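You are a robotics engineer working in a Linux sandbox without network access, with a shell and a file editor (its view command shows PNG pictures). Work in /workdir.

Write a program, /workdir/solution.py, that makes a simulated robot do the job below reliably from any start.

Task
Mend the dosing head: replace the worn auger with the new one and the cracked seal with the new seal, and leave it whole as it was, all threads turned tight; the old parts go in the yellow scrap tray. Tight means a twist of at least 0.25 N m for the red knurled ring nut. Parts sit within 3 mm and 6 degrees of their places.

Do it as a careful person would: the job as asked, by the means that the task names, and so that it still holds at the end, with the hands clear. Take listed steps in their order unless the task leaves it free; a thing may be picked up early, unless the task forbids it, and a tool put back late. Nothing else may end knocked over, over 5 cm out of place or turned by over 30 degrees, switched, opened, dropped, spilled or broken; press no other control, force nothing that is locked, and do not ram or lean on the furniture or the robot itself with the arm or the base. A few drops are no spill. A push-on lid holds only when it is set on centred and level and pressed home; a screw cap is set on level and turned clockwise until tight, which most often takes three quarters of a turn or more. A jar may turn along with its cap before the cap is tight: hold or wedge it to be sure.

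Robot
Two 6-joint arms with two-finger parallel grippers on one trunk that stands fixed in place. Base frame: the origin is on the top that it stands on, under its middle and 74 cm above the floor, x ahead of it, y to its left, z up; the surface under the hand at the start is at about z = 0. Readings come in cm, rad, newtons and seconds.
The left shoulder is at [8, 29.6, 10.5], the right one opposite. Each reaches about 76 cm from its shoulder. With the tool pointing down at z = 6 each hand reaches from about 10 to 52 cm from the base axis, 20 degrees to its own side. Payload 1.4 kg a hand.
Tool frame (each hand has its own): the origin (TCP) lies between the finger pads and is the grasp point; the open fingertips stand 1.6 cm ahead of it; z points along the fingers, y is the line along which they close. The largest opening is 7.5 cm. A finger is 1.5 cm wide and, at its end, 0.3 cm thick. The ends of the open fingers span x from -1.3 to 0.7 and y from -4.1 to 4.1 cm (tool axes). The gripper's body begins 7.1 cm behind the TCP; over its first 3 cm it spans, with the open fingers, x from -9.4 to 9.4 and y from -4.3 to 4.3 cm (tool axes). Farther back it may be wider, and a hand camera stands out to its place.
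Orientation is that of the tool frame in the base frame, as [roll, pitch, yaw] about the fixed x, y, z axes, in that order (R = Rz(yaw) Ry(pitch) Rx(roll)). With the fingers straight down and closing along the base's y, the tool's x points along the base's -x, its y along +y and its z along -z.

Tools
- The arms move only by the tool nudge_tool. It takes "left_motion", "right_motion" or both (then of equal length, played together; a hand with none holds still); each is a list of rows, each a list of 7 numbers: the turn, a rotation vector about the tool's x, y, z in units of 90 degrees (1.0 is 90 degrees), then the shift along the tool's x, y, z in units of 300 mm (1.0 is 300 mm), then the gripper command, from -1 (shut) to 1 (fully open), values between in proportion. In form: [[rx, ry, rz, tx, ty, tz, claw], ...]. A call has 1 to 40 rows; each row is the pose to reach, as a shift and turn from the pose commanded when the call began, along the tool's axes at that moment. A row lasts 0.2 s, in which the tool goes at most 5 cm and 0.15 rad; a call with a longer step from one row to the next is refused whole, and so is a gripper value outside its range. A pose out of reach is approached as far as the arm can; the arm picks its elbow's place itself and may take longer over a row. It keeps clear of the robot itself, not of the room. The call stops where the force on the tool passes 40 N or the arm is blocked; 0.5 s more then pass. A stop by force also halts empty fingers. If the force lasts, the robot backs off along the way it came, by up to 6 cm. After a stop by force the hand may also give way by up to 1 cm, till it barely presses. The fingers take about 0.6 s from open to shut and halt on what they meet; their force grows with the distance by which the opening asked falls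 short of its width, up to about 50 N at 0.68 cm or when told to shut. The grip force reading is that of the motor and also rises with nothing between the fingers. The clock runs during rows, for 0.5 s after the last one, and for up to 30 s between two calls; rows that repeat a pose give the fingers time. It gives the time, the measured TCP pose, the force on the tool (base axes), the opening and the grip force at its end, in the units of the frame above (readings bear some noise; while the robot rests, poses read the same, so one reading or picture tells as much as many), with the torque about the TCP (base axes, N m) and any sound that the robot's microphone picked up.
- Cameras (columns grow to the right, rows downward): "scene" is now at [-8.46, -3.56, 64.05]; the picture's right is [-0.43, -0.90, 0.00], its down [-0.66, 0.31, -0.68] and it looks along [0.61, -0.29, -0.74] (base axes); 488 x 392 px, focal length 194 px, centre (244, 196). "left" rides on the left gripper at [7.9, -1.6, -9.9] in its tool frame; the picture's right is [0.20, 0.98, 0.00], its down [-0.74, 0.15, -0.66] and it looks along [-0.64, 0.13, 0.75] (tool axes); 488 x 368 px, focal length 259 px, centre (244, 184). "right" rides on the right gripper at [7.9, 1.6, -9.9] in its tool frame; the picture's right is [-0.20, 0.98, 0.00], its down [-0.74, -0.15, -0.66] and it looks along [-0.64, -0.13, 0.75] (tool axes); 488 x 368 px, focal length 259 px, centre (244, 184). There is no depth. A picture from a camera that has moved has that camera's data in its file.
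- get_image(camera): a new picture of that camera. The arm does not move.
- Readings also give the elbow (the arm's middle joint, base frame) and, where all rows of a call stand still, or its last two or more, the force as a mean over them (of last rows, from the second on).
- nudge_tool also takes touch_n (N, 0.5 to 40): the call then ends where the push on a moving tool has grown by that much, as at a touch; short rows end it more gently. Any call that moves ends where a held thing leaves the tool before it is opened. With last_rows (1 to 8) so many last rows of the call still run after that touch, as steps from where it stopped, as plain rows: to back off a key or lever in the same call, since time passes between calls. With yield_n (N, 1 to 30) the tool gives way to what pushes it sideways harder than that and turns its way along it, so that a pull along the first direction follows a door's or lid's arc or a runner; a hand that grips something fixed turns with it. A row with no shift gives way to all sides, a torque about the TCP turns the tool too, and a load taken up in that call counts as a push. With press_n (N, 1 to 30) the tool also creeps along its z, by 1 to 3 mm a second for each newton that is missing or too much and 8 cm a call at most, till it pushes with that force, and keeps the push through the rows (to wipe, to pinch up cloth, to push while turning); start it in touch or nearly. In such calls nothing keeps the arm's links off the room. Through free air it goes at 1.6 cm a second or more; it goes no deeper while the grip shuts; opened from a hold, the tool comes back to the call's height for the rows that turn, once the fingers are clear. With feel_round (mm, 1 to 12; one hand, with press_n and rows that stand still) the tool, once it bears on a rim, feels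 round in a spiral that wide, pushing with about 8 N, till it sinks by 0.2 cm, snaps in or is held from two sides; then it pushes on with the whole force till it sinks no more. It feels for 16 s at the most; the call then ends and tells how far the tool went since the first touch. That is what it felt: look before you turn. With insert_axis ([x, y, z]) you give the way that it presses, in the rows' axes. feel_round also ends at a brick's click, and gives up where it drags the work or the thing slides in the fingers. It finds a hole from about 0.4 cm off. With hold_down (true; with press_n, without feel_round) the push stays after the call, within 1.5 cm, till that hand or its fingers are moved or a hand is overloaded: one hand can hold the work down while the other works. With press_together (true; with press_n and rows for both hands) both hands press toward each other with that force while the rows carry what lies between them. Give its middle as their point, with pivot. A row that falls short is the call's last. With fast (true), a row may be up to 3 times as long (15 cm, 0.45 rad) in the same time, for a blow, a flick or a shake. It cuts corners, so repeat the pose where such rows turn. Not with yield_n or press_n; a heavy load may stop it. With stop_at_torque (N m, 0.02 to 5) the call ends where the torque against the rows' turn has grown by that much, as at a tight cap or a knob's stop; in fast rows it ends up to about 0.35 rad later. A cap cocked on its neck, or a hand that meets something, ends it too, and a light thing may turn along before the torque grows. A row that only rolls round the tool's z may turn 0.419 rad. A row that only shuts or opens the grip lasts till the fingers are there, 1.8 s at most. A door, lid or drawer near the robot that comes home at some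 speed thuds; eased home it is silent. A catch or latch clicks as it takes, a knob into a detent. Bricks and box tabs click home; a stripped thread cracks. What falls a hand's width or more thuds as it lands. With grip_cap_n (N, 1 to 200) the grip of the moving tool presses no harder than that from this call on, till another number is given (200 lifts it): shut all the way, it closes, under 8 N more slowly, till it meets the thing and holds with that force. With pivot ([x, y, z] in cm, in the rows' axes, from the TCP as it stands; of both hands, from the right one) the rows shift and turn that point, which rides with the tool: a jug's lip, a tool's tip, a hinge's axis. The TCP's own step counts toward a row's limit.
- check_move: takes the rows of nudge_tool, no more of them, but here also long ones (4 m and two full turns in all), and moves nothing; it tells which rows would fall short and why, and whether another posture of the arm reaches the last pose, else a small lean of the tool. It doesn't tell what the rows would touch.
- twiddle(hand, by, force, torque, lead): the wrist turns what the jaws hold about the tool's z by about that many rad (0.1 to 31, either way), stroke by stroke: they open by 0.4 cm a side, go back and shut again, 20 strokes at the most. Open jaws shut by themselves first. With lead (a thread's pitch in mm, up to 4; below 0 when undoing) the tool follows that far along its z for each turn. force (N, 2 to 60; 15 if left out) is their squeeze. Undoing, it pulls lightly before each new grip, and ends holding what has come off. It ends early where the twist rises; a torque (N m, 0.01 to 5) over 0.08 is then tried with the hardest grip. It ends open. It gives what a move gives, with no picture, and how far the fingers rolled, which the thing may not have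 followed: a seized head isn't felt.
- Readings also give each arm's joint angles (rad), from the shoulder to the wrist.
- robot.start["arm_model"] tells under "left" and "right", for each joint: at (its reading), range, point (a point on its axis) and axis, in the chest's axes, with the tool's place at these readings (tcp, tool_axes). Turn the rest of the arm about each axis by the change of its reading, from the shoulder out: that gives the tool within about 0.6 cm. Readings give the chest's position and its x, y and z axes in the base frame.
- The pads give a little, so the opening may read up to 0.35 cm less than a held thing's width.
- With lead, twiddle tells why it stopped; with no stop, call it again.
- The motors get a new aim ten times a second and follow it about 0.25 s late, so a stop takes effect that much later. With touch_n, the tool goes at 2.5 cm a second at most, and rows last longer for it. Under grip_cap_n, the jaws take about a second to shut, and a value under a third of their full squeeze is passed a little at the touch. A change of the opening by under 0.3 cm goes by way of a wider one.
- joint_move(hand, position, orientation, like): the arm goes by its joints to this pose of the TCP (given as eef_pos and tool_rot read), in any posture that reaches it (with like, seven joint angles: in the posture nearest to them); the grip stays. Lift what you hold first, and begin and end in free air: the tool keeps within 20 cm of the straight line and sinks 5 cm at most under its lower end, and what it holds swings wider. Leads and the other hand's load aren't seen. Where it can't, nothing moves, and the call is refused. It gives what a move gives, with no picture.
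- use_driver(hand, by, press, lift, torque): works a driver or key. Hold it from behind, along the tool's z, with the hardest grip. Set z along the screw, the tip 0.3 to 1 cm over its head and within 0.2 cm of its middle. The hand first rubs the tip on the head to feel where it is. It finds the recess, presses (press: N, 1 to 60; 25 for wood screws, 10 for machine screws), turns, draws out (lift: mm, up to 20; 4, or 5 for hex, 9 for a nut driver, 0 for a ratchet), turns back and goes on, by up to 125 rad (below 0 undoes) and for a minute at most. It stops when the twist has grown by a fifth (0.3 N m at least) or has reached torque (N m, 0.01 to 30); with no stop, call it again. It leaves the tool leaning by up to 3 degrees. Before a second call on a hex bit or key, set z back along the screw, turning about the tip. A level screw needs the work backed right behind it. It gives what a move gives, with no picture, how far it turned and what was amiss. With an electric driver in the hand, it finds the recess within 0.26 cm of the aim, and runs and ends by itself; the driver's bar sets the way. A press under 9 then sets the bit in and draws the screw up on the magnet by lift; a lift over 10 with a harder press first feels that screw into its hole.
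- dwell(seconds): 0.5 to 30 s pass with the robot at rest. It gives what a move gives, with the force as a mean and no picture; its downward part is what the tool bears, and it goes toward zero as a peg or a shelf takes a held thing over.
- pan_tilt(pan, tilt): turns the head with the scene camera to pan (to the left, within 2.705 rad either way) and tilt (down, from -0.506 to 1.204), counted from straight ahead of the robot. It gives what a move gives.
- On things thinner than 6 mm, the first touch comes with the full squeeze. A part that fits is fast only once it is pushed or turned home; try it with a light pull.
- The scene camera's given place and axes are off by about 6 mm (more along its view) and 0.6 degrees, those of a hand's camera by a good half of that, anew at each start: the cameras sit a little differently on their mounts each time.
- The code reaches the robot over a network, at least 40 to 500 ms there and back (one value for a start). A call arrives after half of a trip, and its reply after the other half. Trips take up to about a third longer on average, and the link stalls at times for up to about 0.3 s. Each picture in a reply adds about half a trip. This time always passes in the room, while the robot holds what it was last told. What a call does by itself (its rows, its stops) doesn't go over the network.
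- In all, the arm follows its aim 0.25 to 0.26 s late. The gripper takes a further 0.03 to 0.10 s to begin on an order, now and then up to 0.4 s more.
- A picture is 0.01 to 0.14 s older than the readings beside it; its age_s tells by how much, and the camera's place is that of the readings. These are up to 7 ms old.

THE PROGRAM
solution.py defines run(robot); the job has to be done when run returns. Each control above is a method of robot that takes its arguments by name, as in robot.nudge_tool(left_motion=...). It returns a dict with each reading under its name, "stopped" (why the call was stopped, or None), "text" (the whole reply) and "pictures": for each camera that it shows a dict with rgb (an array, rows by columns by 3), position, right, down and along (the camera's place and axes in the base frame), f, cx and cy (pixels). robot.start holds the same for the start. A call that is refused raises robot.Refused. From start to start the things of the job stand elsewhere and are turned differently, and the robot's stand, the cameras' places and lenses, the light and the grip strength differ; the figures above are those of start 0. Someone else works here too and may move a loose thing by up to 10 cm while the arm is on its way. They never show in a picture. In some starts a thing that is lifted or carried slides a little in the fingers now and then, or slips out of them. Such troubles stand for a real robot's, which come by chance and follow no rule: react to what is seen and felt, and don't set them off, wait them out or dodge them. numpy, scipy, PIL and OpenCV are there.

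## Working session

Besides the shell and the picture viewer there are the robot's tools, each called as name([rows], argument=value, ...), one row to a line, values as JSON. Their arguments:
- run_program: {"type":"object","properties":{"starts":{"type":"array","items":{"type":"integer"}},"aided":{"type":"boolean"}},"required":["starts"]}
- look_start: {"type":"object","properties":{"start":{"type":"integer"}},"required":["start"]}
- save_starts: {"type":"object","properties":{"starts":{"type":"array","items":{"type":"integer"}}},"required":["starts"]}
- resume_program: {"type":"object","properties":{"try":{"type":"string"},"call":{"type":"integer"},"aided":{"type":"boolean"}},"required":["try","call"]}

Start 0 reads:
time_s: 0.0
left_eef_pos: [38.74, 21.88, 12.68]
left_tool_rot: [-3.133, -0.009, 3.131]
left_wrist_force: [0.5, -0.2, -0.4]
left_torque: [-0.01, 0.0, 0.01]
left_finger_gap: 7.49
left_finger_force: 0.0
left_joint angles: [0.211, 0.433, 0.0, 1.293, 1.424, 1.56, 0.201]
left_elbow: [18.9, 27.28, 34.59]
right_eef_pos: [16.12, -54.34, 12.57]
right_tool_rot: [-3.129, -0.003, 3.131]
right_wrist_force: [0.3, -0.1, 0.1]
right_torque: [0.01, -0.02, -0.02]
right_finger_gap: 7.48
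right_finger_force: 0.1
right_joint angles: [-1.028, 0.037, 0.0, 1.787, 1.309, 1.58, -1.018]
right_elbow: [7.49, -32.36, 36.74]
chest position: [-0.01, -0.0, 10.49]
chest axes: [[1.0, 0.0, 0.0], [0.0, 1.0, 0.0], [0.0, 0.0, 1.0]]
head pan, tilt: [-0.442, 0.826]
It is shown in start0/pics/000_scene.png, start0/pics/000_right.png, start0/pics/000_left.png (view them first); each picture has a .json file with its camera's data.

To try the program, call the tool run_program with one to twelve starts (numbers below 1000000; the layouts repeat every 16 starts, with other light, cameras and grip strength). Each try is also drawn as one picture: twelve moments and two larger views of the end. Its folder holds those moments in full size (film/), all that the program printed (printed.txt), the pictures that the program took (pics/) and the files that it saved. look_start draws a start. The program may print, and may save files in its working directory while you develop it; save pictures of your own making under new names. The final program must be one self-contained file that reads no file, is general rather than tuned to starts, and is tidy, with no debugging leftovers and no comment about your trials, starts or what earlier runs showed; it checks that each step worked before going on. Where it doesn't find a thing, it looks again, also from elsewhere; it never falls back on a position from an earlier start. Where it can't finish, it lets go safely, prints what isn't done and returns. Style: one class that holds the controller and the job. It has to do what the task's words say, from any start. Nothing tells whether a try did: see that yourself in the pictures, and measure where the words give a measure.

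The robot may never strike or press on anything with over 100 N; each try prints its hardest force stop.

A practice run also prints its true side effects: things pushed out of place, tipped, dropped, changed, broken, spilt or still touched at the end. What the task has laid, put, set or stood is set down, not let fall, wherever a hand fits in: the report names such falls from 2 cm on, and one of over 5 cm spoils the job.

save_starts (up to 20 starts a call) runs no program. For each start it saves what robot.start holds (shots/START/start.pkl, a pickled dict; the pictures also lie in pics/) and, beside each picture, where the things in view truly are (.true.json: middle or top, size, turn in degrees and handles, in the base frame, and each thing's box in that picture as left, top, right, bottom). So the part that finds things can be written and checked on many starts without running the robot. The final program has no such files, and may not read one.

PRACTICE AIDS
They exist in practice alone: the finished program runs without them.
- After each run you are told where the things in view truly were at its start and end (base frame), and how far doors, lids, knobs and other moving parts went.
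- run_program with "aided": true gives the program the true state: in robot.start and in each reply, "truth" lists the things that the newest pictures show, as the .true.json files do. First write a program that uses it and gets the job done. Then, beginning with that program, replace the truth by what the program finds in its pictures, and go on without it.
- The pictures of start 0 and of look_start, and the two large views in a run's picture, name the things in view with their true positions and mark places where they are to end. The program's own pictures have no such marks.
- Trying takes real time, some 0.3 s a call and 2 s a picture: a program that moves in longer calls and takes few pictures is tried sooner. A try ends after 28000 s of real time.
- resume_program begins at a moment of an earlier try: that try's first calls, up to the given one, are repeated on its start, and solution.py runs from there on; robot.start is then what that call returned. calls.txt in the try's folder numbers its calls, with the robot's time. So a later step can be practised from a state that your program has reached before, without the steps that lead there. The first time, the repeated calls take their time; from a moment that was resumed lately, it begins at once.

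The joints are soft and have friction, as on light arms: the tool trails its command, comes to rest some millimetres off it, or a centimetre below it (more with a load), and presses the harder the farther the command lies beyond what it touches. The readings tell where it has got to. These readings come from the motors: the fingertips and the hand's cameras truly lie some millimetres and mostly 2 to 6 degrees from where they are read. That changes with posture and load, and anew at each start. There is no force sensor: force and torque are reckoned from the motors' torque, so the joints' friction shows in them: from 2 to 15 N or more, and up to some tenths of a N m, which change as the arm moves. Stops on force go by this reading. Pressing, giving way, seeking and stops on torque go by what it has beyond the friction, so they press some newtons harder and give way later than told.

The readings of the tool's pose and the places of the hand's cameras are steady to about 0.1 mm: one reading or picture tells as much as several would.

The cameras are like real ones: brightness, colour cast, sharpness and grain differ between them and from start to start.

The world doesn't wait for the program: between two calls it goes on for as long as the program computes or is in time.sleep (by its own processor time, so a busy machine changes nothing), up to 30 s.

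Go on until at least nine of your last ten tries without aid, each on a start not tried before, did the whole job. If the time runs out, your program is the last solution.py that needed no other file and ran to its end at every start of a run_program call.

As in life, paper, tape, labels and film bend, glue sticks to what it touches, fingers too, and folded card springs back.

```bash
cd /workdir; ls -laR . | head -50; cat start0/pics/*.json; nproc; free -g; python3 -c "import cv2, scipy, numpy; print(cv2.__version__, scipy.__version__, numpy.__version__)"
```

```text
.:
total 16
drwxr-xr-x  4 agent agent 4096 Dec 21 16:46 .
drwxr-xr-x 22 root  root  4096 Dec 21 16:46 ..
drwxr-xr-x  2 agent agent 4096 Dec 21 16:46 pics
drwxr-xr-x  3 agent agent 4096 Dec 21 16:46 start0

./pics:
total 8
drwxr-xr-x 2 agent agent 4096 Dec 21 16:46 .
drwxr-xr-x 4 agent agent 4096 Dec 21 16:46 ..

./start0:
total 12
drwxr-xr-x 3 agent agent 4096 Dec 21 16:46 .
drwxr-xr-x 4 agent agent 4096 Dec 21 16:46 ..
drwxr-xr-x 2 agent agent 4096 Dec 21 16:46 pics

./start0/pics:
total 672
drwxr-xr-x 2 agent agent   4096 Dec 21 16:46 .
drwxr-xr-x 3 agent agent   4096 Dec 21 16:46 ..
-rw-r--r-- 1 agent agent    196 Jan  1  1970 000_left.json
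-rw-r--r-- 1 agent agent 215706 Jan  1  1970 000_left.png
-rw-r--r-- 1 agent agent    195 Jan  1  1970 000_right.json
-rw-r--r-- 1 agent agent 203242 Jan  1  1970 000_right.png
-rw-r--r-- 1 agent agent    196 Jan  1  1970 000_scene.json
-rw-r--r-- 1 agent agent 241687 Jan  1  1970 000_scene.png
{"position": [30.97, 20.41, 22.67], "right": [-0.1929, 0.9812, -0.0071], "down": [0.7467, 0.1514, 0.6477], "along": [0.6366, 0.1197, -0.7618], "f": 258.7, "cx": 244.0, "cy": 184.0, "age_s": 0.035}{"position": [8.28, -52.48, 22.48], "right": [0.2132, 0.9769, -0.0123], "down": [0.7394, -0.153, 0.6557], "along": [0.6386, -0.1488, -0.755], "f": 258.7, "cx": 244.0, "cy": 184.0, "age_s": 0.023}{"position": [-8.46, -3.56, 64.05], "right": [-0.4272, -0.9042, 0.0], "down": [-0.6648, 0.3141, -0.6778], "along": [0.6129, -0.2895, -0.7352], "f": 193.6, "cx": 244.0, "cy": 196.0, "age_s": 0.037}2
               total        used        free      shared  buff/cache   available
Mem:               3           0           3           0           0           3
Swap:              0           0           0
4.12.0 1.16.1 2.3.5
```

View /workdir/start0/pics/000_scene.png

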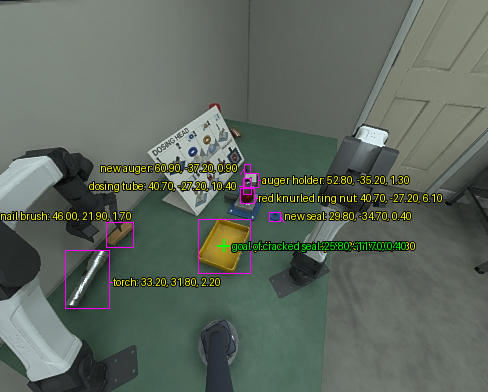

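View /workdir/start0/pics/000_right.png

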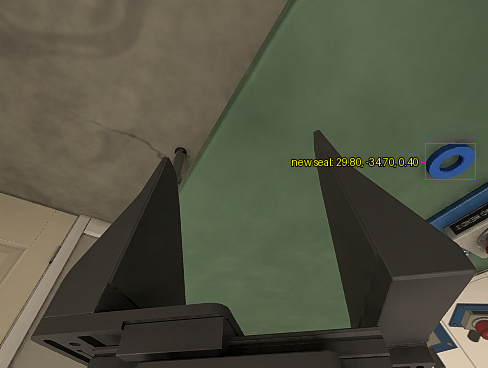

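View /workdir/start0/pics/000_left.png

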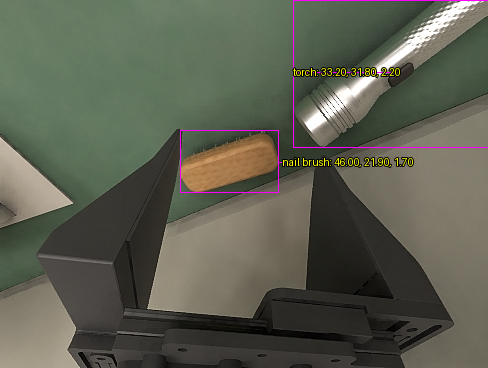

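save_starts(starts=[0,1,2,3,4,5,6,7,8,9,10,11,12,13,14,15])

```text
shots/0: start.pkl, pics/000_scene.true.json, pics/000_right.true.json, pics/000_left.true.json
shots/1: start.pkl, pics/000_scene.true.json, pics/000_right.true.json, pics/000_left.true.json
shots/2: start.pkl, pics/000_scene.true.json, pics/000_right.true.json, pics/000_left.true.json
shots/3: start.pkl, pics/000_scene.true.json, pics/000_right.true.json, pics/000_left.true.json
shots/4: start.pkl, pics/000_scene.true.json, pics/000_right.true.json, pics/000_left.true.json
shots/5: start.pkl, pics/000_scene.true.json, pics/000_right.true.json, pics/000_left.true.json
shots/6: start.pkl, pics/000_scene.true.json, pics/000_right.true.json, pics/000_left.true.json
shots/7: start.pkl, pics/000_scene.true.json, pics/000_right.true.json, pics/000_left.true.json
shots/8: start.pkl, pics/000_scene.true.json, pics/000_right.true.json, pics/000_left.true.json
shots/9: start.pkl, pics/000_scene.true.json, pics/000_right.true.json, pics/000_left.true.json
shots/10: start.pkl, pics/000_scene.true.json, pics/000_right.true.json, pics/000_left.true.json
shots/11: start.pkl, pics/000_scene.true.json, pics/000_right.true.json, pics/000_left.true.json
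shots/12: start.pkl, pics/000_scene.true.json, pics/000_right.true.json, pics/000_left.true.json
shots/13: start.pkl, pics/000_scene.true.json, pics/000_right.true.json, pics/000_left.true.json
shots/14: start.pkl, pics/000_scene.true.json, pics/000_right.true.json, pics/000_left.true.json
shots/15: start.pkl, pics/000_scene.true.json, pics/000_right.true.json, pics/000_left.true.json
```

```bash
cd /workdir; cat shots/0/pics/000_scene.true.json; echo; python3 -c "
import pickle
d=pickle.load(open('shots/0/start.pkl','rb'))
for k,v in d.items():
    if k=='pictures':
        for c,p in v.items(): print(c,{a:(b if a!='rgb' else b.shape) for a,b in p.items()})
    else: print(k,':',v)
"; ls -R shots/0
```

```text
{"time_s": 0.0, "things": [{"name": "new seal", "centre": [29.8, -34.7, 0.4], "size": [4.1, 4.1, 0.8], "yaw": -44.0, "tilt": 0, "foot_top_z": [0.0, 0.8], "box": [269, 212, 280, 221]}, {"name": "dosing tube", "centre": [40.7, -27.2, 10.4], "size": [4.1, 4.1, 7.2], "yaw": -45.0, "tilt": 0, "foot_top_z": [6.8, 14.0], "box": [243, 178, 251, 194]}, {"name": "new auger", "centre": [60.9, -37.2, 0.9], "size": [1.9, 1.9, 7.6], "yaw": 84.0, "tilt": 90, "foot_top_z": [-0.2, 2.1], "box": [244, 164, 250, 173]}, {"name": "red knurled ring nut", "centre": [40.7, -27.2, 6.1], "size": [5.7, 5.7, 3.4], "yaw": -45.0, "tilt": 0, "foot_top_z": [4.4, 7.8], "box": [240, 188, 254, 203]}, {"name": "yellow scrap tray", "top": [25.8, -11.7, 0.4], "size": [15.8, 11.8], "yaw": -45.0}, {"name": "nail brush", "centre": [46.0, 21.9, 1.7], "size": [9.5, 3.6, 3.4], "yaw": -53.0, "tilt": 0, "foot_top_z": [0.0, 3.4], "box": [106, 222, 133, 247]}, {"name": "torch", "centre": [33.2, 31.8, 2.2], "size": [16.7, 4.4, 4.4], "yaw": -31.0, "tilt": 0, "foot_top_z": [0.0, 4.4], "handles": [[31.2, 33.0, 1.8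]], "box": [65, 250, 109, 308]}, {"name": "yellow scrap tray", "centre": [25.8, -11.7, 1.8], "size": [17.0, 13.0, 3.5], "yaw": -45.0, "tilt": 0, "foot_top_z": [0.0, 3.5], "box": [198, 219, 250, 273]}, {"name": "auger holder", "centre": [52.8, -35.2, 1.3], "size": [7.2, 6.8, 2.6], "yaw": -27.0, "tilt": 0, "foot_top_z": [0.0, 2.6], "box": [244, 173, 258, 187]}]}
stopped : None
text : time_s: 0.0
left_eef_pos: [38.74, 21.88, 12.68]
left_tool_rot: [-3.133, -0.009, 3.131]
left_wrist_force: [0.5, -0.2, -0.4]
left_torque: [-0.01, 0.0, 0.01]
left_finger_gap: 7.49
left_finger_force: 0.0
left_joint angles: [0.211, 0.433, 0.0, 1.293, 1.424, 1.56, 0.201]
left_elbow: [18.9, 27.28, 34.59]
right_eef_pos: [16.12, -54.34, 12.57]
right_tool_rot: [-3.129, -0.003, 3.131]
right_wrist_force: [0.3, -0.1, 0.1]
right_torque: [0.01, -0.02, -0.02]
right_finger_gap: 7.48
right_finger_force: 0.1
right_joint angles: [-1.028, 0.037, 0.0, 1.787, 1.309, 1.58, -1.018]
right_elbow: [7.49, -32.36, 36.74]
chest position: [-0.01, -0.0, 10.49]
chest axes: [[1.0, 0.0, 0.0], [0.0, 1.0, 0.0], [0.0, 0.0, 1.0]]
head pan, tilt: [-0.442, 0.826]
time_s : 0.0
left_eef_pos : [38.74, 21.88, 12.68]
left_tool_rot : [-3.133, -0.009, 3.131]
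left_wrist_force : [0.5, -0.2, -0.4]
left_torque : [-0.01, 0.0, 0.01]
left_finger_gap : 7.49
left_finger_force : 0.0
left_joint angles : [0.211, 0.433, 0.0, 1.293, 1.424, 1.56, 0.201]
left_elbow : [18.9, 27.28, 34.59]
right_eef_pos : [16.12, -54.34, 12.57]
right_tool_rot : [-3.129, -0.003, 3.131]
right_wrist_force : [0.3, -0.1, 0.1]
right_torque : [0.01, -0.02, -0.02]
right_finger_gap : 7.48
right_finger_force : 0.1
right_joint angles : [-1.028, 0.037, 0.0, 1.787, 1.309, 1.58, -1.018]
right_elbow : [7.49, -32.36, 36.74]
chest position : [-0.01, -0.0, 10.49]
chest axes : [[1.0, 0.0, 0.0], [0.0, 1.0, 0.0], [0.0, 0.0, 1.0]]
head pan, tilt : [-0.442, 0.826]
scene {'position': array([-8.46, -3.56, 64.05]), 'right': array([-0.4272, -0.9042,  0.    ]), 'down': array([-0.6648,  0.3141, -0.6778]), 'along': array([ 0.6129, -0.2895, -0.7352]), 'f': 193.6, 'cx': 244.0, 'cy': 196.0, 'age_s': 0.037, 'rgb': (392, 488, 3)}
right {'position': array([  8.28, -52.48,  22.48]), 'right': array([ 0.2132,  0.9769, -0.0123]), 'down': array([ 0.7394, -0.153 ,  0.6557]), 'along': array([ 0.6386, -0.1488, -0.755 ]), 'f': 258.7, 'cx': 244.0, 'cy': 184.0, 'age_s': 0.023, 'rgb': (368, 488, 3)}
left {'position': array([30.97, 20.41, 22.67]), 'right': array([-0.1929,  0.9812, -0.0071]), 'down': array([0.7467, 0.1514, 0.6477]), 'along': array([ 0.6366,  0.1197, -0.7618]), 'f': 258.7, 'cx': 244.0, 'cy': 184.0, 'age_s': 0.035, 'rgb': (368, 488, 3)}
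arm_model : {'left': {'at': [0.21136, 0.43214, 0.0, 1.29294, 1.42384, 1.55963, 0.20054], 'range': [[-2.58309, 3.01942], [-1.53589, 2.05949], [0.0, 0.0], [0.03491, 3.05433], [-1.53589, 1.53589], [0.03491, 3.10669], [-2.05949, 2.05949]], 'point': [[6.0, 30.0, -4.09], [7.95, 29.58, 0.0], [7.95, 29.58, 0.0], [18.76, 27.26, 23.98], [43.34, 21.99, 26.14], [47.15, 21.17, 18.71], [43.25, 21.97, 15.21]], 'axis': [[0.0, 0.0, -1.0], [0.2098, 0.9777, 0.0], [0.0, 0.0, 0.0], [0.2098, 0.9777, 0.0], [0.2098, 0.9777, 0.0], [0.9777, -0.2098, -0.0073], [0.0094, 0.0093, 0.9999]], 'slides': [False, False, False, False, False, False, False], 'tcp': [38.73, 21.89, 2.16], 'tool_axes': [[-0.9999, 0.0108, 0.0093], [0.0107, 0.9999, -0.0094], [-0.0094, -0.0093, -0.9999]]}, 'right': {'at': [-1.02852, 0.03613, 0.0, 1.78687, 1.30952, 1.57987, -1.01753], 'range': [[-2.58309, 3.01942], [-1.53589, 2.05949], [0.0, 0.0], [0.03491, 3.05433], [-1.53589, 1.53589], [0.03491, 3.10669], [-2.05949, 2.05949]], 'point': [[6.0, -30.0, -4.09], [7.03, -31.71, 0.0], [7.03, -31.71, 0.0], [7.53, -32.53, 26.39], [20.54, -54.14, 26.08], [22.61, -57.58, 18.72], [20.56, -54.24, 15.15]], 'axis': [[0.0, 0.0, 1.0], [0.8566, 0.516, 0.0], [0.0, 0.0, 0.0], [0.8566, 0.516, 0.0], [0.8566, 0.516, 0.0], [-0.516, 0.8565, -0.009], [-0.0032, -0.0124, -0.9999]], 'slides': [False, False, False, False, False, False, False], 'tcp': [16.12, -54.35, 2.07], 'tool_axes': [[-0.9999, 0.0111, 0.0031], [0.0111, 0.9999, -0.0124], [-0.0032, -0.0124, -0.9999]]}}
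shots/0:
pics
start.pkl

shots/0/pics:
000_left.json
000_left.png
000_left.true.json
000_right.json
000_right.png
000_right.true.json
000_scene.json
000_scene.png
000_scene.true.json
```

```bash
cd /workdir; python3 -c "
import pickle, json, numpy as np
for s in range(16):
    d=pickle.load(open(f'shots/{s}/start.pkl','rb'))
    print('==',s,d['left_eef_pos'],d['right_eef_pos'],d['head pan, tilt'], d['chest position'], d['pictures']['scene']['f'], d['pictures']['left']['f'], d['pictures']['right']['f'])
    seen={}
    for c in ['scene','left','right']:
        for t in json.load(open(f'shots/{s}/pics/000_{c}.true.json'))['things']:
            if 'centre' in t: seen.setdefault(t['name'],t)
    for n,t in sorted(seen.items()): print('   ',n,t['centre'],t['size'],t['yaw'],t['tilt'],t['foot_top_z'])
"
python3 -c "
import cv2, numpy as np
ims=[cv2.imread(f'/workdir/shots/{s}/pics/000_scene.png') for s in range(16)]
for k in range(2):
    rows=[np.hstack(ims[k*8+r*4:k*8+r*4+4]) for r in range(2)]
    cv2.imwrite(f'/workdir/pics/scenes{k}.png',np.vstack(rows))
"
```

```text
== 0 [38.74, 21.88, 12.68] [16.12, -54.34, 12.57] [-0.442, 0.826] [-0.01, -0.0, 10.49] 193.6 258.7 258.7
    auger holder [52.8, -35.2, 1.3] [7.2, 6.8, 2.6] -27.0 0 [0.0, 2.6]
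    dosing tube [40.7, -27.2, 10.4] [4.1, 4.1, 7.2] -45.0 0 [6.8, 14.0]
    nail brush [46.0, 21.9, 1.7] [9.5, 3.6, 3.4] -53.0 0 [0.0, 3.4]
    new auger [60.9, -37.2, 0.9] [1.9, 1.9, 7.6] 84.0 90 [-0.2, 2.1]
    new seal [29.8, -34.7, 0.4] [4.1, 4.1, 0.8] -44.0 0 [0.0, 0.8]
    red knurled ring nut [40.7, -27.2, 6.1] [5.7, 5.7, 3.4] -45.0 0 [4.4, 7.8]
    torch [33.2, 31.8, 2.2] [16.7, 4.4, 4.4] -31.0 0 [0.0, 4.4]
    yellow scrap tray [25.8, -11.7, 1.8] [17.0, 13.0, 3.5] -45.0 0 [0.0, 3.5]
== 1 [38.72, 21.91, 11.16] [39.9, -29.42, 12.45] [-0.429, 0.963] [-0.02, 0.02, 10.51] 211.9 258.7 258.7
    auger holder [49.5, -28.3, 1.3] [7.2, 6.8, 2.6] -45.0 0 [0.0, 2.6]
    dosing tube [33.6, -20.2, 10.4] [4.1, 4.1, 7.2] -45.0 0 [6.8, 14.0]
    leaflet [59.4, -4.1, 13.3] [42.0, 19.3, 26.5] -41.0 0 [0.0, 26.5]
    nail brush [38.9, 29.0, 1.7] [9.5, 3.6, 3.4] -53.0 0 [0.0, 3.4]
    new auger [39.4, -30.9, 1.0] [1.9, 1.9, 7.6] -164.0 90 [0.0, 1.9]
    new seal [53.7, -20.7, 0.4] [4.1, 4.1, 0.8] 38.0 0 [0.0, 0.8]
    red knurled ring nut [33.6, -20.2, 6.1] [5.7, 5.7, 3.4] -45.0 0 [4.4, 7.8]
    torch [26.2, 38.9, 2.2] [16.7, 4.4, 4.4] -31.0 0 [0.0, 4.4]
    yellow scrap tray [18.7, -4.6, 1.8] [17.0, 13.0, 3.5] -45.0 0 [0.0, 3.5]
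== 2 [38.74, 21.88, 11.93] [39.81, -29.43, 12.49] [-0.386, 0.981] [-0.01, 0.01, 10.49] 250.5 258.7 258.7
    auger holder [49.5, -28.3, 1.3] [7.2, 6.8, 2.6] -45.0 0 [0.0, 2.6]
    dosing tube [33.6, -20.2, 10.4] [4.1, 4.1, 7.2] -45.0 0 [6.8, 14.0]
    leaflet [58.4, -8.5, 13.3] [42.0, 19.3, 26.5] -29.0 0 [0.0, 26.5]
    nail brush [38.9, 29.0, 1.7] [9.5, 3.6, 3.4] -53.0 0 [0.0, 3.4]
    new auger [30.3, -31.7, 1.0] [1.9, 1.9, 7.6] -52.0 90 [0.0, 1.9]
    new seal [34.7, -40.7, 0.4] [4.1, 4.1, 0.8] 63.0 0 [0.0, 0.8]
    red knurled ring nut [33.6, -20.2, 6.1] [5.7, 5.7, 3.4] -45.0 0 [4.4, 7.8]
    torch [26.2, 38.9, 2.2] [16.7, 4.4, 4.4] -31.0 0 [0.0, 4.4]
    yellow scrap tray [18.7, -4.6, 1.8] [17.0, 13.0, 3.5] -45.0 0 [0.0, 3.5]
== 3 [29.84, 24.23, 13.03] [39.81, -29.41, 12.42] [-0.469, 1.089] [-0.01, -0.01, 10.48] 226.2 258.7 258.7
    auger holder [49.5, -28.3, 1.3] [7.2, 6.8, 2.6] -45.0 0 [0.0, 2.6]
    dosing tube [33.6, -20.2, 10.4] [4.1, 4.1, 7.2] -45.0 0 [6.8, 14.0]
    leaflet [56.2, 0.2, 13.3] [42.0, 19.3, 26.5] -50.0 0 [0.0, 26.5]
    nail brush [38.9, 29.0, 1.7] [9.5, 3.6, 3.4] -53.0 0 [0.0, 3.4]
    new auger [48.2, -16.1, 1.0] [1.9, 1.9, 7.6] -97.0 90 [0.0, 1.9]
    new seal [25.7, -36.6, 0.4] [4.1, 4.1, 0.8] 88.0 0 [0.0, 0.8]
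    red knurled ring nut [33.6, -20.2, 6.1] [5.7, 5.7, 3.4] -45.0 0 [4.4, 7.8]
    torch [26.2, 38.9, 2.2] [16.7, 4.4, 4.4] -31.0 0 [0.0, 4.4]
    yellow scrap tray [18.7, -4.6, 1.8] [17.0, 13.0, 3.5] -45.0 0 [0.0, 3.5]
== 4 [38.75, 22.01, 13.31] [39.85, -29.5, 12.42] [-0.552, 1.056] [-0.0, 0.01, 10.48] 247.9 258.7 258.7
    auger holder [50.7, -30.0, 1.3] [7.2, 6.8, 2.6] -68.0 0 [0.0, 2.6]
    dosing tube [33.6, -20.2, 10.4] [4.1, 4.1, 7.2] -45.0 0 [6.8, 14.0]
    leaflet [57.3, -6.4, 13.3] [42.0, 19.3, 26.5] -33.0 0 [0.0, 26.5]
    nail brush [38.9, 29.0, 1.7] [9.5, 3.6, 3.4] -53.0 0 [0.0, 3.4]
    new auger [59.4, -31.7, 1.0] [1.9, 1.9, 7.6] -68.0 90 [-0.2, 2.1]
    new seal [38.4, -37.8, 0.4] [4.1, 4.1, 0.8] -51.0 0 [0.0, 0.8]
    red knurled ring nut [33.6, -20.2, 6.1] [5.7, 5.7, 3.4] -45.0 0 [4.4, 7.8]
    torch [26.2, 38.9, 2.2] [16.7, 4.4, 4.4] -31.0 0 [0.0, 4.4]
    yellow scrap tray [18.7, -4.6, 1.8] [17.0, 13.0, 3.5] -45.0 0 [0.0, 3.5]
== 5 [38.71, 21.83, 11.72] [39.73, -29.41, 12.49] [-0.248, 0.96] [-0.0, 0.01, 10.51] 243.2 258.7 258.7
    auger holder [49.8, -28.9, 1.3] [7.2, 6.8, 2.6] -8.0 0 [0.0, 2.6]
    dosing tube [33.6, -20.2, 10.4] [4.1, 4.1, 7.2] -45.0 0 [6.8, 14.0]
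    leaflet [56.3, -3.2, 13.3] [42.0, 19.3, 26.5] -53.0 0 [0.0, 26.5]
    nail brush [38.9, 29.0, 1.7] [9.5, 3.6, 3.4] -53.0 0 [0.0, 3.4]
    new auger [53.9, -36.9, 1.0] [1.9, 1.9, 7.6] 121.0 90 [-0.3, 2.3]
    new seal [42.3, -16.1, 0.4] [4.1, 4.1, 0.8] 66.0 0 [0.0, 0.8]
    red knurled ring nut [33.6, -20.2, 6.1] [5.7, 5.7, 3.4] -45.0 0 [4.4, 7.8]
    torch [26.2, 38.9, 2.2] [16.7, 4.4, 4.4] -31.0 0 [0.0, 4.4]
    yellow scrap tray [18.7, -4.6, 1.8] [17.0, 13.0, 3.5] -45.0 0 [0.0, 3.5]
== 6 [38.76, 21.89, 12.69] [39.66, -29.43, 12.62] [-0.197, 0.956] [-0.0, -0.01, 10.47] 231.7 258.7 258.7
    auger holder [49.5, -28.3, 1.3] [7.2, 6.8, 2.6] -45.0 0 [0.0, 2.6]
    dosing tube [33.6, -20.2, 10.4] [4.1, 4.1, 7.2] -45.0 0 [6.8, 14.0]
    leaflet [54.6, -7.1, 13.3] [42.0, 19.3, 26.5] -35.0 0 [0.0, 26.5]
    nail brush [38.9, 29.0, 1.7] [9.5, 3.6, 3.4] -53.0 0 [0.0, 3.4]
    new auger [42.4, -41.2, 1.0] [1.9, 1.9, 7.6] 128.0 90 [0.0, 1.9]
    new seal [43.0, -33.9, 0.4] [4.1, 4.1, 0.8] 50.0 0 [0.0, 0.8]
    red knurled ring nut [33.6, -20.2, 6.1] [5.7, 5.7, 3.4] -45.0 0 [4.4, 7.8]
    torch [26.2, 38.9, 2.2] [16.7, 4.4, 4.4] -31.0 0 [0.0, 4.4]
    worn auger [33.6, -20.2, 9.5] [1.9, 1.9, 7.6] -45.0 0 [5.7, 13.3]
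    yellow scrap tray [18.7, -4.6, 1.8] [17.0, 13.0, 3.5] -45.0 0 [0.0, 3.5]
== 7 [38.8, 21.95, 13.47] [39.76, -29.38, 12.48] [-0.218, 0.993] [0.0, -0.01, 10.49] 211.3 258.7 258.7
    auger holder [49.5, -28.3, 1.3] [7.2, 6.8, 2.6] -45.0 0 [0.0, 2.6]
    dosing tube [33.6, -20.2, 10.4] [4.1, 4.1, 7.2] -45.0 0 [6.8, 14.0]
    leaflet [54.9, -2.8, 13.3] [42.0, 19.3, 26.5] -44.0 0 [0.0, 26.5]
    nail brush [38.9, 29.0, 1.7] [9.5, 3.6, 3.4] -53.0 0 [0.0, 3.4]
    new auger [39.9, -42.6, 1.0] [1.9, 1.9, 7.6] 118.0 90 [0.0, 1.9]
    new seal [44.6, -15.1, 0.4] [4.1, 4.1, 0.8] 55.0 0 [0.0, 0.8]
    red knurled ring nut [33.6, -20.2, 6.1] [5.7, 5.7, 3.4] -45.0 0 [4.4, 7.8]
    torch [26.2, 38.9, 2.2] [16.7, 4.4, 4.4] -31.0 0 [0.0, 4.4]
    yellow scrap tray [18.7, -4.6, 1.8] [17.0, 13.0, 3.5] -45.0 0 [0.0, 3.5]
== 8 [38.82, 22.0, 13.61] [39.79, -29.47, 12.48] [-0.264, 0.993] [-0.01, -0.02, 10.49] 186.1 258.7 258.7
    auger holder [49.5, -28.3, 1.3] [7.2, 6.8, 2.6] -45.0 0 [0.0, 2.6]
    dosing tube [33.6, -20.2, 10.4] [4.1, 4.1, 7.2] -45.0 0 [6.8, 14.0]
    leaflet [54.9, -5.4, 13.3] [42.0, 19.3, 26.5] -45.0 0 [0.0, 26.5]
    nail brush [38.9, 29.0, 1.7] [9.5, 3.6, 3.4] -53.0 0 [0.0, 3.4]
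    new auger [57.5, -32.3, 1.0] [1.9, 1.9, 7.6] -91.0 90 [0.0, 1.9]
    new seal [34.2, -43.5, 0.4] [4.1, 4.1, 0.8] 163.0 0 [0.0, 0.8]
    red knurled ring nut [33.6, -20.2, 6.1] [5.7, 5.7, 3.4] -45.0 0 [4.4, 7.8]
    torch [26.2, 38.9, 2.2] [16.7, 4.4, 4.4] -31.0 0 [0.0, 4.4]
    yellow scrap tray [18.7, -4.6, 1.8] [17.0, 13.0, 3.5] -45.0 0 [0.0, 3.5]
== 9 [38.82, 21.99, 13.97] [39.76, -29.44, 12.56] [-0.377, 0.876] [-0.01, -0.01, 10.49] 195.9 258.7 258.7
    auger holder [49.5, -28.3, 1.3] [7.2, 6.8, 2.6] -45.0 0 [0.0, 2.6]
    dosing tube [33.6, -20.2, 10.4] [4.1, 4.1, 7.2] -45.0 0 [6.8, 14.0]
    leaflet [61.1, -5.1, 13.3] [42.0, 19.3, 26.5] -49.0 0 [0.0, 26.5]
    nail brush [38.9, 29.0, 1.7] [9.5, 3.6, 3.4] -53.0 0 [0.0, 3.4]
    new auger [47.1, -17.4, 1.0] [1.9, 1.9, 7.6] 147.0 90 [0.0, 1.9]
    new seal [56.3, -35.6, 0.4] [4.1, 4.1, 0.8] 76.0 0 [0.0, 0.8]
    red knurled ring nut [33.6, -20.2, 6.1] [5.7, 5.7, 3.4] -45.0 0 [4.4, 7.8]
    torch [26.2, 38.9, 2.2] [16.7, 4.4, 4.4] -31.0 0 [0.0, 4.4]
    yellow scrap tray [18.7, -4.6, 1.8] [17.0, 13.0, 3.5] -45.0 0 [0.0, 3.5]
== 10 [38.8, 21.91, 13.2] [39.79, -29.38, 12.48] [-0.443, 1.07] [0.0, 0.0, 10.51] 232.1 258.7 258.7
    auger holder [49.7, -35.5, 1.3] [7.2, 6.8, 2.6] -53.0 0 [0.0, 2.6]
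    dosing tube [33.6, -20.2, 10.4] [4.1, 4.1, 7.2] -45.0 0 [6.8, 14.0]
    leaflet [59.5, -3.2, 13.3] [42.0, 19.3, 26.5] -37.0 0 [0.0, 26.5]
    nail brush [38.9, 29.0, 1.7] [9.5, 3.6, 3.4] -53.0 0 [0.0, 3.4]
    new auger [53.5, -38.2, 1.0] [1.9, 1.9, 7.6] -53.0 90 [-0.1, 2.0]
    new seal [49.5, -18.1, 0.4] [4.1, 4.1, 0.8] 31.0 0 [0.0, 0.8]
    red knurled ring nut [33.6, -20.2, 6.1] [5.7, 5.7, 3.4] -45.0 0 [4.4, 7.8]
    torch [26.2, 38.9, 2.2] [16.7, 4.4, 4.4] -31.0 0 [0.0, 4.4]
    worn auger [33.6, -20.2, 9.5] [1.9, 1.9, 7.6] -45.0 0 [5.7, 13.3]
    yellow scrap tray [18.7, -4.6, 1.8] [17.0, 13.0, 3.5] -45.0 0 [0.0, 3.5]
== 11 [38.73, 21.88, 11.92] [39.83, -29.39, 12.54] [-0.232, 1.004] [-0.0, 0.02, 10.48] 249.3 258.7 258.7
    auger holder [45.8, -38.1, 1.3] [7.2, 6.8, 2.6] -37.0 0 [0.0, 2.6]
    dosing tube [33.6, -20.2, 10.4] [4.1, 4.1, 7.2] -45.0 0 [6.8, 14.0]
    leaflet [61.6, -4.6, 13.3] [42.0, 19.3, 26.5] -40.0 0 [0.0, 26.5]
    nail brush [38.9, 29.0, 1.7] [9.5, 3.6, 3.4] -53.0 0 [0.0, 3.4]
    new auger [54.6, -37.5, 1.0] [1.9, 1.9, 7.6] -75.0 90 [0.0, 1.9]
    new seal [46.7, -17.3, 0.4] [4.1, 4.1, 0.8] -174.0 0 [0.0, 0.8]
    red knurled ring nut [33.6, -20.2, 6.1] [5.7, 5.7, 3.4] -45.0 0 [4.4, 7.8]
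    torch [26.2, 38.9, 2.2] [16.7, 4.4, 4.4] -31.0 0 [0.0, 4.4]
    yellow scrap tray [18.7, -4.6, 1.8] [17.0, 13.0, 3.5] -45.0 0 [0.0, 3.5]
== 12 [38.78, 21.79, 11.28] [39.76, -29.43, 12.46] [-0.143, 0.951] [0.01, 0.0, 10.49] 187.9 258.7 258.7
    auger holder [49.5, -28.3, 1.3] [7.2, 6.8, 2.6] -45.0 0 [0.0, 2.6]
    dosing tube [33.6, -20.2, 10.4] [4.1, 4.1, 7.2] -45.0 0 [6.8, 14.0]
    leaflet [60.9, -6.5, 13.3] [42.0, 19.3, 26.5] -49.0 0 [0.0, 26.5]
    nail brush [38.9, 29.0, 1.7] [9.5, 3.6, 3.4] -53.0 0 [0.0, 3.4]
    new auger [31.5, -26.0, 1.8] [1.9, 1.9, 7.6] -145.0 90 [0.8, 2.7]
    new seal [48.1, -41.9, 0.4] [4.1, 4.1, 0.8] 60.0 0 [0.0, 0.8]
    red knurled ring nut [33.6, -20.2, 6.1] [5.7, 5.7, 3.4] -45.0 0 [4.4, 7.8]
    torch [26.2, 38.9, 2.2] [16.7, 4.4, 4.4] -31.0 0 [0.0, 4.4]
    yellow scrap tray [18.7, -4.6, 1.8] [17.0, 13.0, 3.5] -45.0 0 [0.0, 3.5]
== 13 [38.78, 21.9, 11.69] [39.84, -29.53, 12.5] [-0.18, 1.155] [-0.0, -0.01, 10.5] 196.7 258.7 258.7
    auger holder [49.5, -28.3, 1.3] [7.2, 6.8, 2.6] -45.0 0 [0.0, 2.6]
    dosing tube [33.6, -20.2, 10.4] [4.1, 4.1, 7.2] -45.0 0 [6.8, 14.0]
    leaflet [55.1, -5.7, 13.3] [42.0, 19.3, 26.5] -30.0 0 [0.0, 26.5]
    nail brush [38.9, 29.0, 1.7] [9.5, 3.6, 3.4] -53.0 0 [0.0, 3.4]
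    new auger [44.8, -37.2, 1.0] [1.9, 1.9, 7.6] 135.0 90 [0.0, 1.9]
    new seal [32.2, -37.9, 0.4] [4.1, 4.1, 0.8] 27.0 0 [0.0, 0.8]
    red knurled ring nut [33.6, -20.2, 6.1] [5.7, 5.7, 3.4] -45.0 0 [4.4, 7.8]
    torch [26.2, 38.9, 2.2] [16.7, 4.4, 4.4] -31.0 0 [0.0, 4.4]
    yellow scrap tray [18.7, -4.6, 1.8] [17.0, 13.0, 3.5] -45.0 0 [0.0, 3.5]
== 14 [38.73, 22.02, 13.56] [39.52, -29.45, 12.64] [-0.234, 0.874] [-0.0, 0.01, 10.49] 190.8 258.7 258.7
    auger holder [49.5, -28.3, 1.3] [7.2, 6.8, 2.6] -45.0 0 [0.0, 2.6]
    dosing tube [33.6, -20.2, 10.4] [4.1, 4.1, 7.2] -45.0 0 [6.8, 14.0]
    leaflet [52.6, -0.8, 13.3] [42.0, 19.3, 26.5] -40.0 0 [0.0, 26.5]
    nail brush [38.9, 29.0, 1.7] [9.5, 3.6, 3.4] -53.0 0 [0.0, 3.4]
    new auger [57.6, -32.9, 1.0] [1.9, 1.9, 7.6] 92.0 90 [-0.2, 2.2]
    new seal [29.9, -41.8, 0.4] [4.1, 4.1, 0.8] 156.0 0 [0.0, 0.8]
    red knurled ring nut [33.6, -20.2, 6.1] [5.7, 5.7, 3.4] -45.0 0 [4.4, 7.8]
    torch [26.2, 38.9, 2.2] [16.7, 4.4, 4.4] -31.0 0 [0.0, 4.4]
    yellow scrap tray [18.7, -4.6, 1.8] [17.0, 13.0, 3.5] -45.0 0 [0.0, 3.5]
== 15 [38.74, 21.79, 11.3] [39.73, -29.43, 12.51] [-0.157, 0.915] [0.0, -0.0, 10.5] 221.3 258.7 258.7
    auger holder [49.5, -28.3, 1.3] [7.2, 6.8, 2.6] -45.0 0 [0.0, 2.6]
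    dosing tube [33.6, -20.2, 10.4] [4.1, 4.1, 7.2] -45.0 0 [6.8, 14.0]
    leaflet [59.9, -8.7, 13.3] [42.0, 19.3, 26.5] -50.0 0 [0.0, 26.5]
    nail brush [38.9, 29.0, 1.7] [9.5, 3.6, 3.4] -53.0 0 [0.0, 3.4]
    new auger [40.2, -33.7, 1.0] [1.9, 1.9, 7.6] -174.0 90 [0.0, 1.9]
    new seal [54.3, -40.6, 0.4] [4.1, 4.1, 0.8] 24.0 0 [0.0, 0.8]
    red knurled ring nut [33.6, -20.2, 6.1] [5.7, 5.7, 3.4] -45.0 0 [4.4, 7.8]
    torch [26.2, 38.9, 2.2] [16.7, 4.4, 4.4] -31.0 0 [0.0, 4.4]
    yellow scrap tray [18.7, -4.6, 1.8] [17.0, 13.0, 3.5] -45.0 0 [0.0, 3.5]
```

View /workdir/pics/scenes0.png

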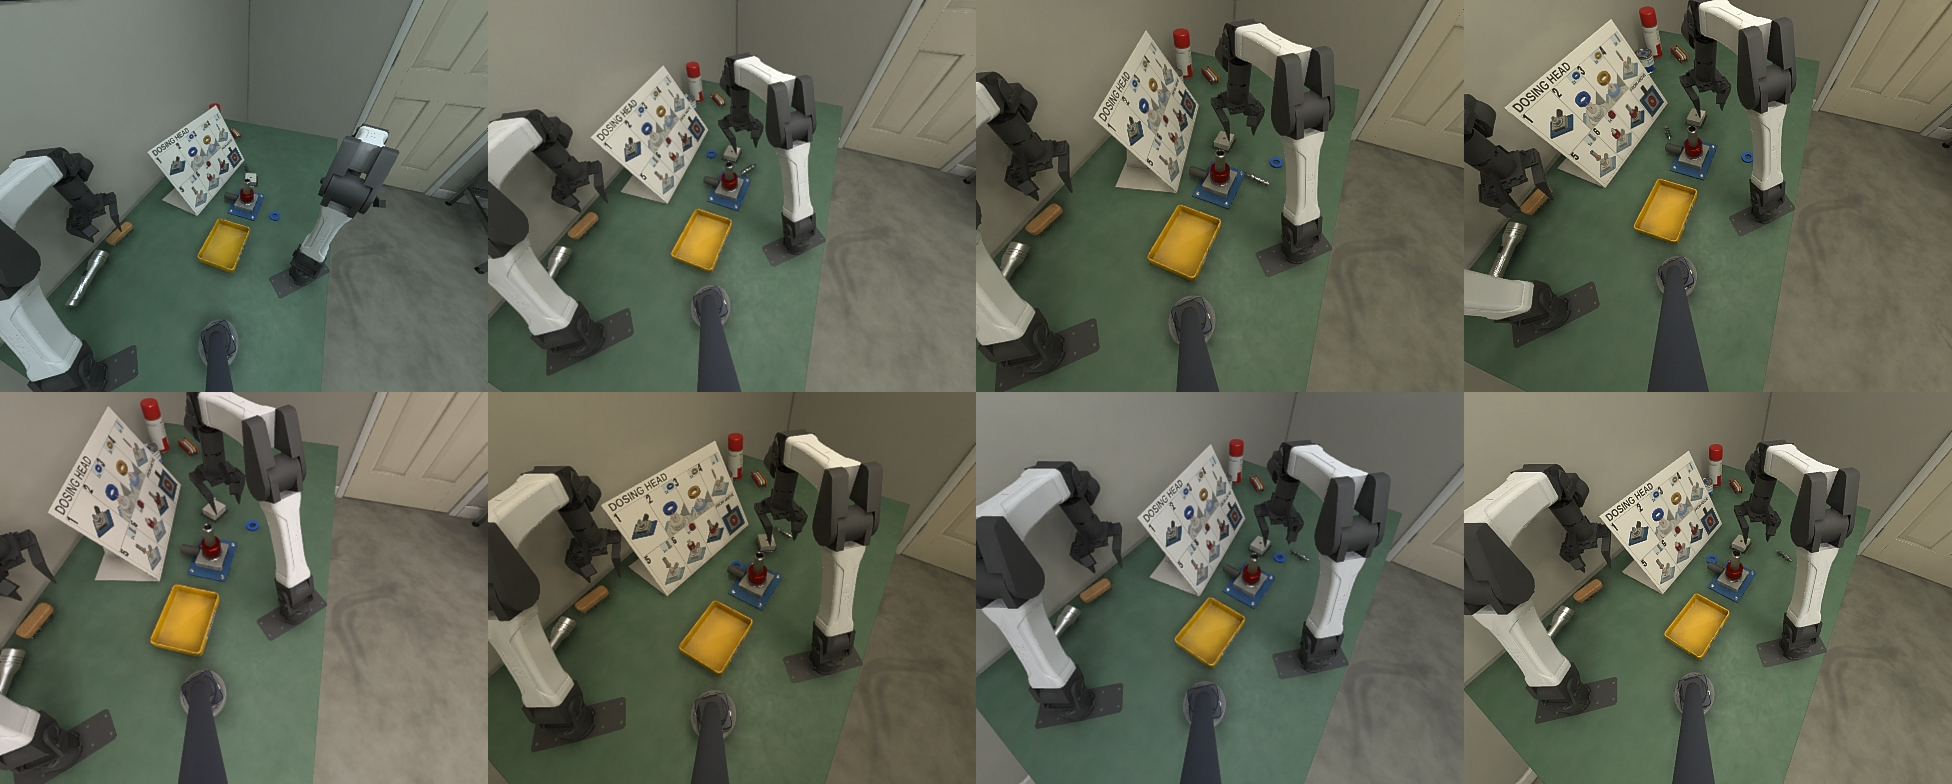

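View /workdir/pics/scenes1.png

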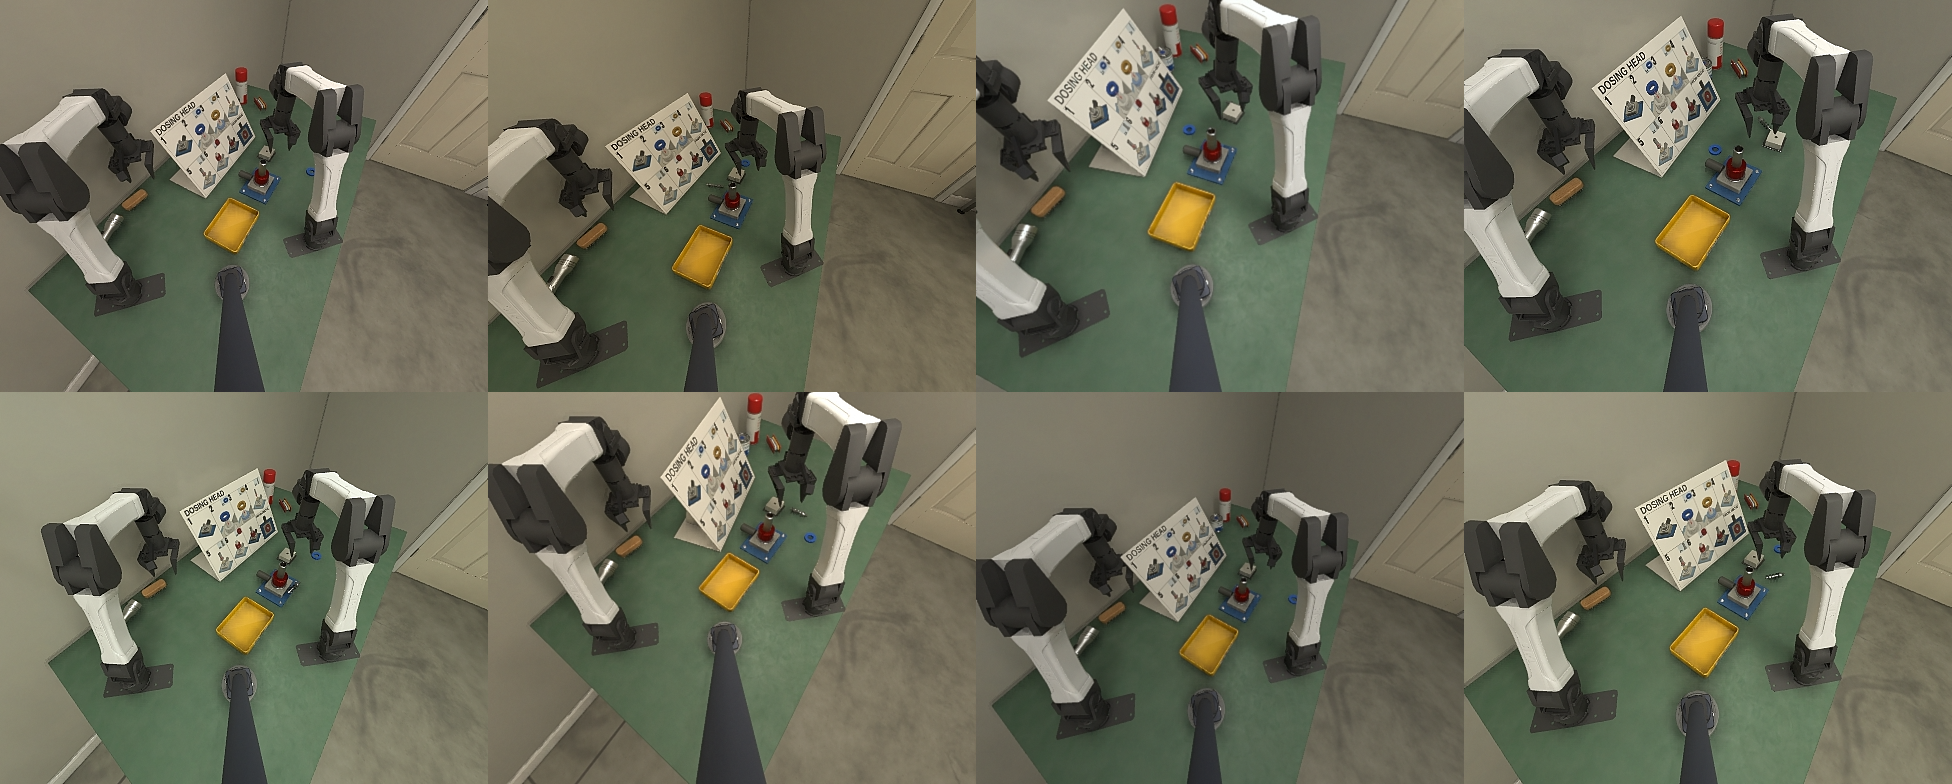

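```bash
cd /workdir; python3 -c "
import cv2, numpy as np
ims=[cv2.imread(f'/workdir/shots/{s}/pics/000_right.png') for s in range(16)]
for k in range(2):
    rows=[np.hstack(ims[k*8+r*4:k*8+r*4+4]) for r in range(2)]
    cv2.imwrite(f'/workdir/pics/rights{k}.png',np.vstack(rows))
im=cv2.imread('/workdir/shots/3/pics/000_scene.png')
cv2.imwrite('pics/z.png',cv2.resize(im[10:200,30:320],None,fx=5,fy=5,interpolation=cv2.INTER_CUBIC))
"
```

```text
(no output)
```

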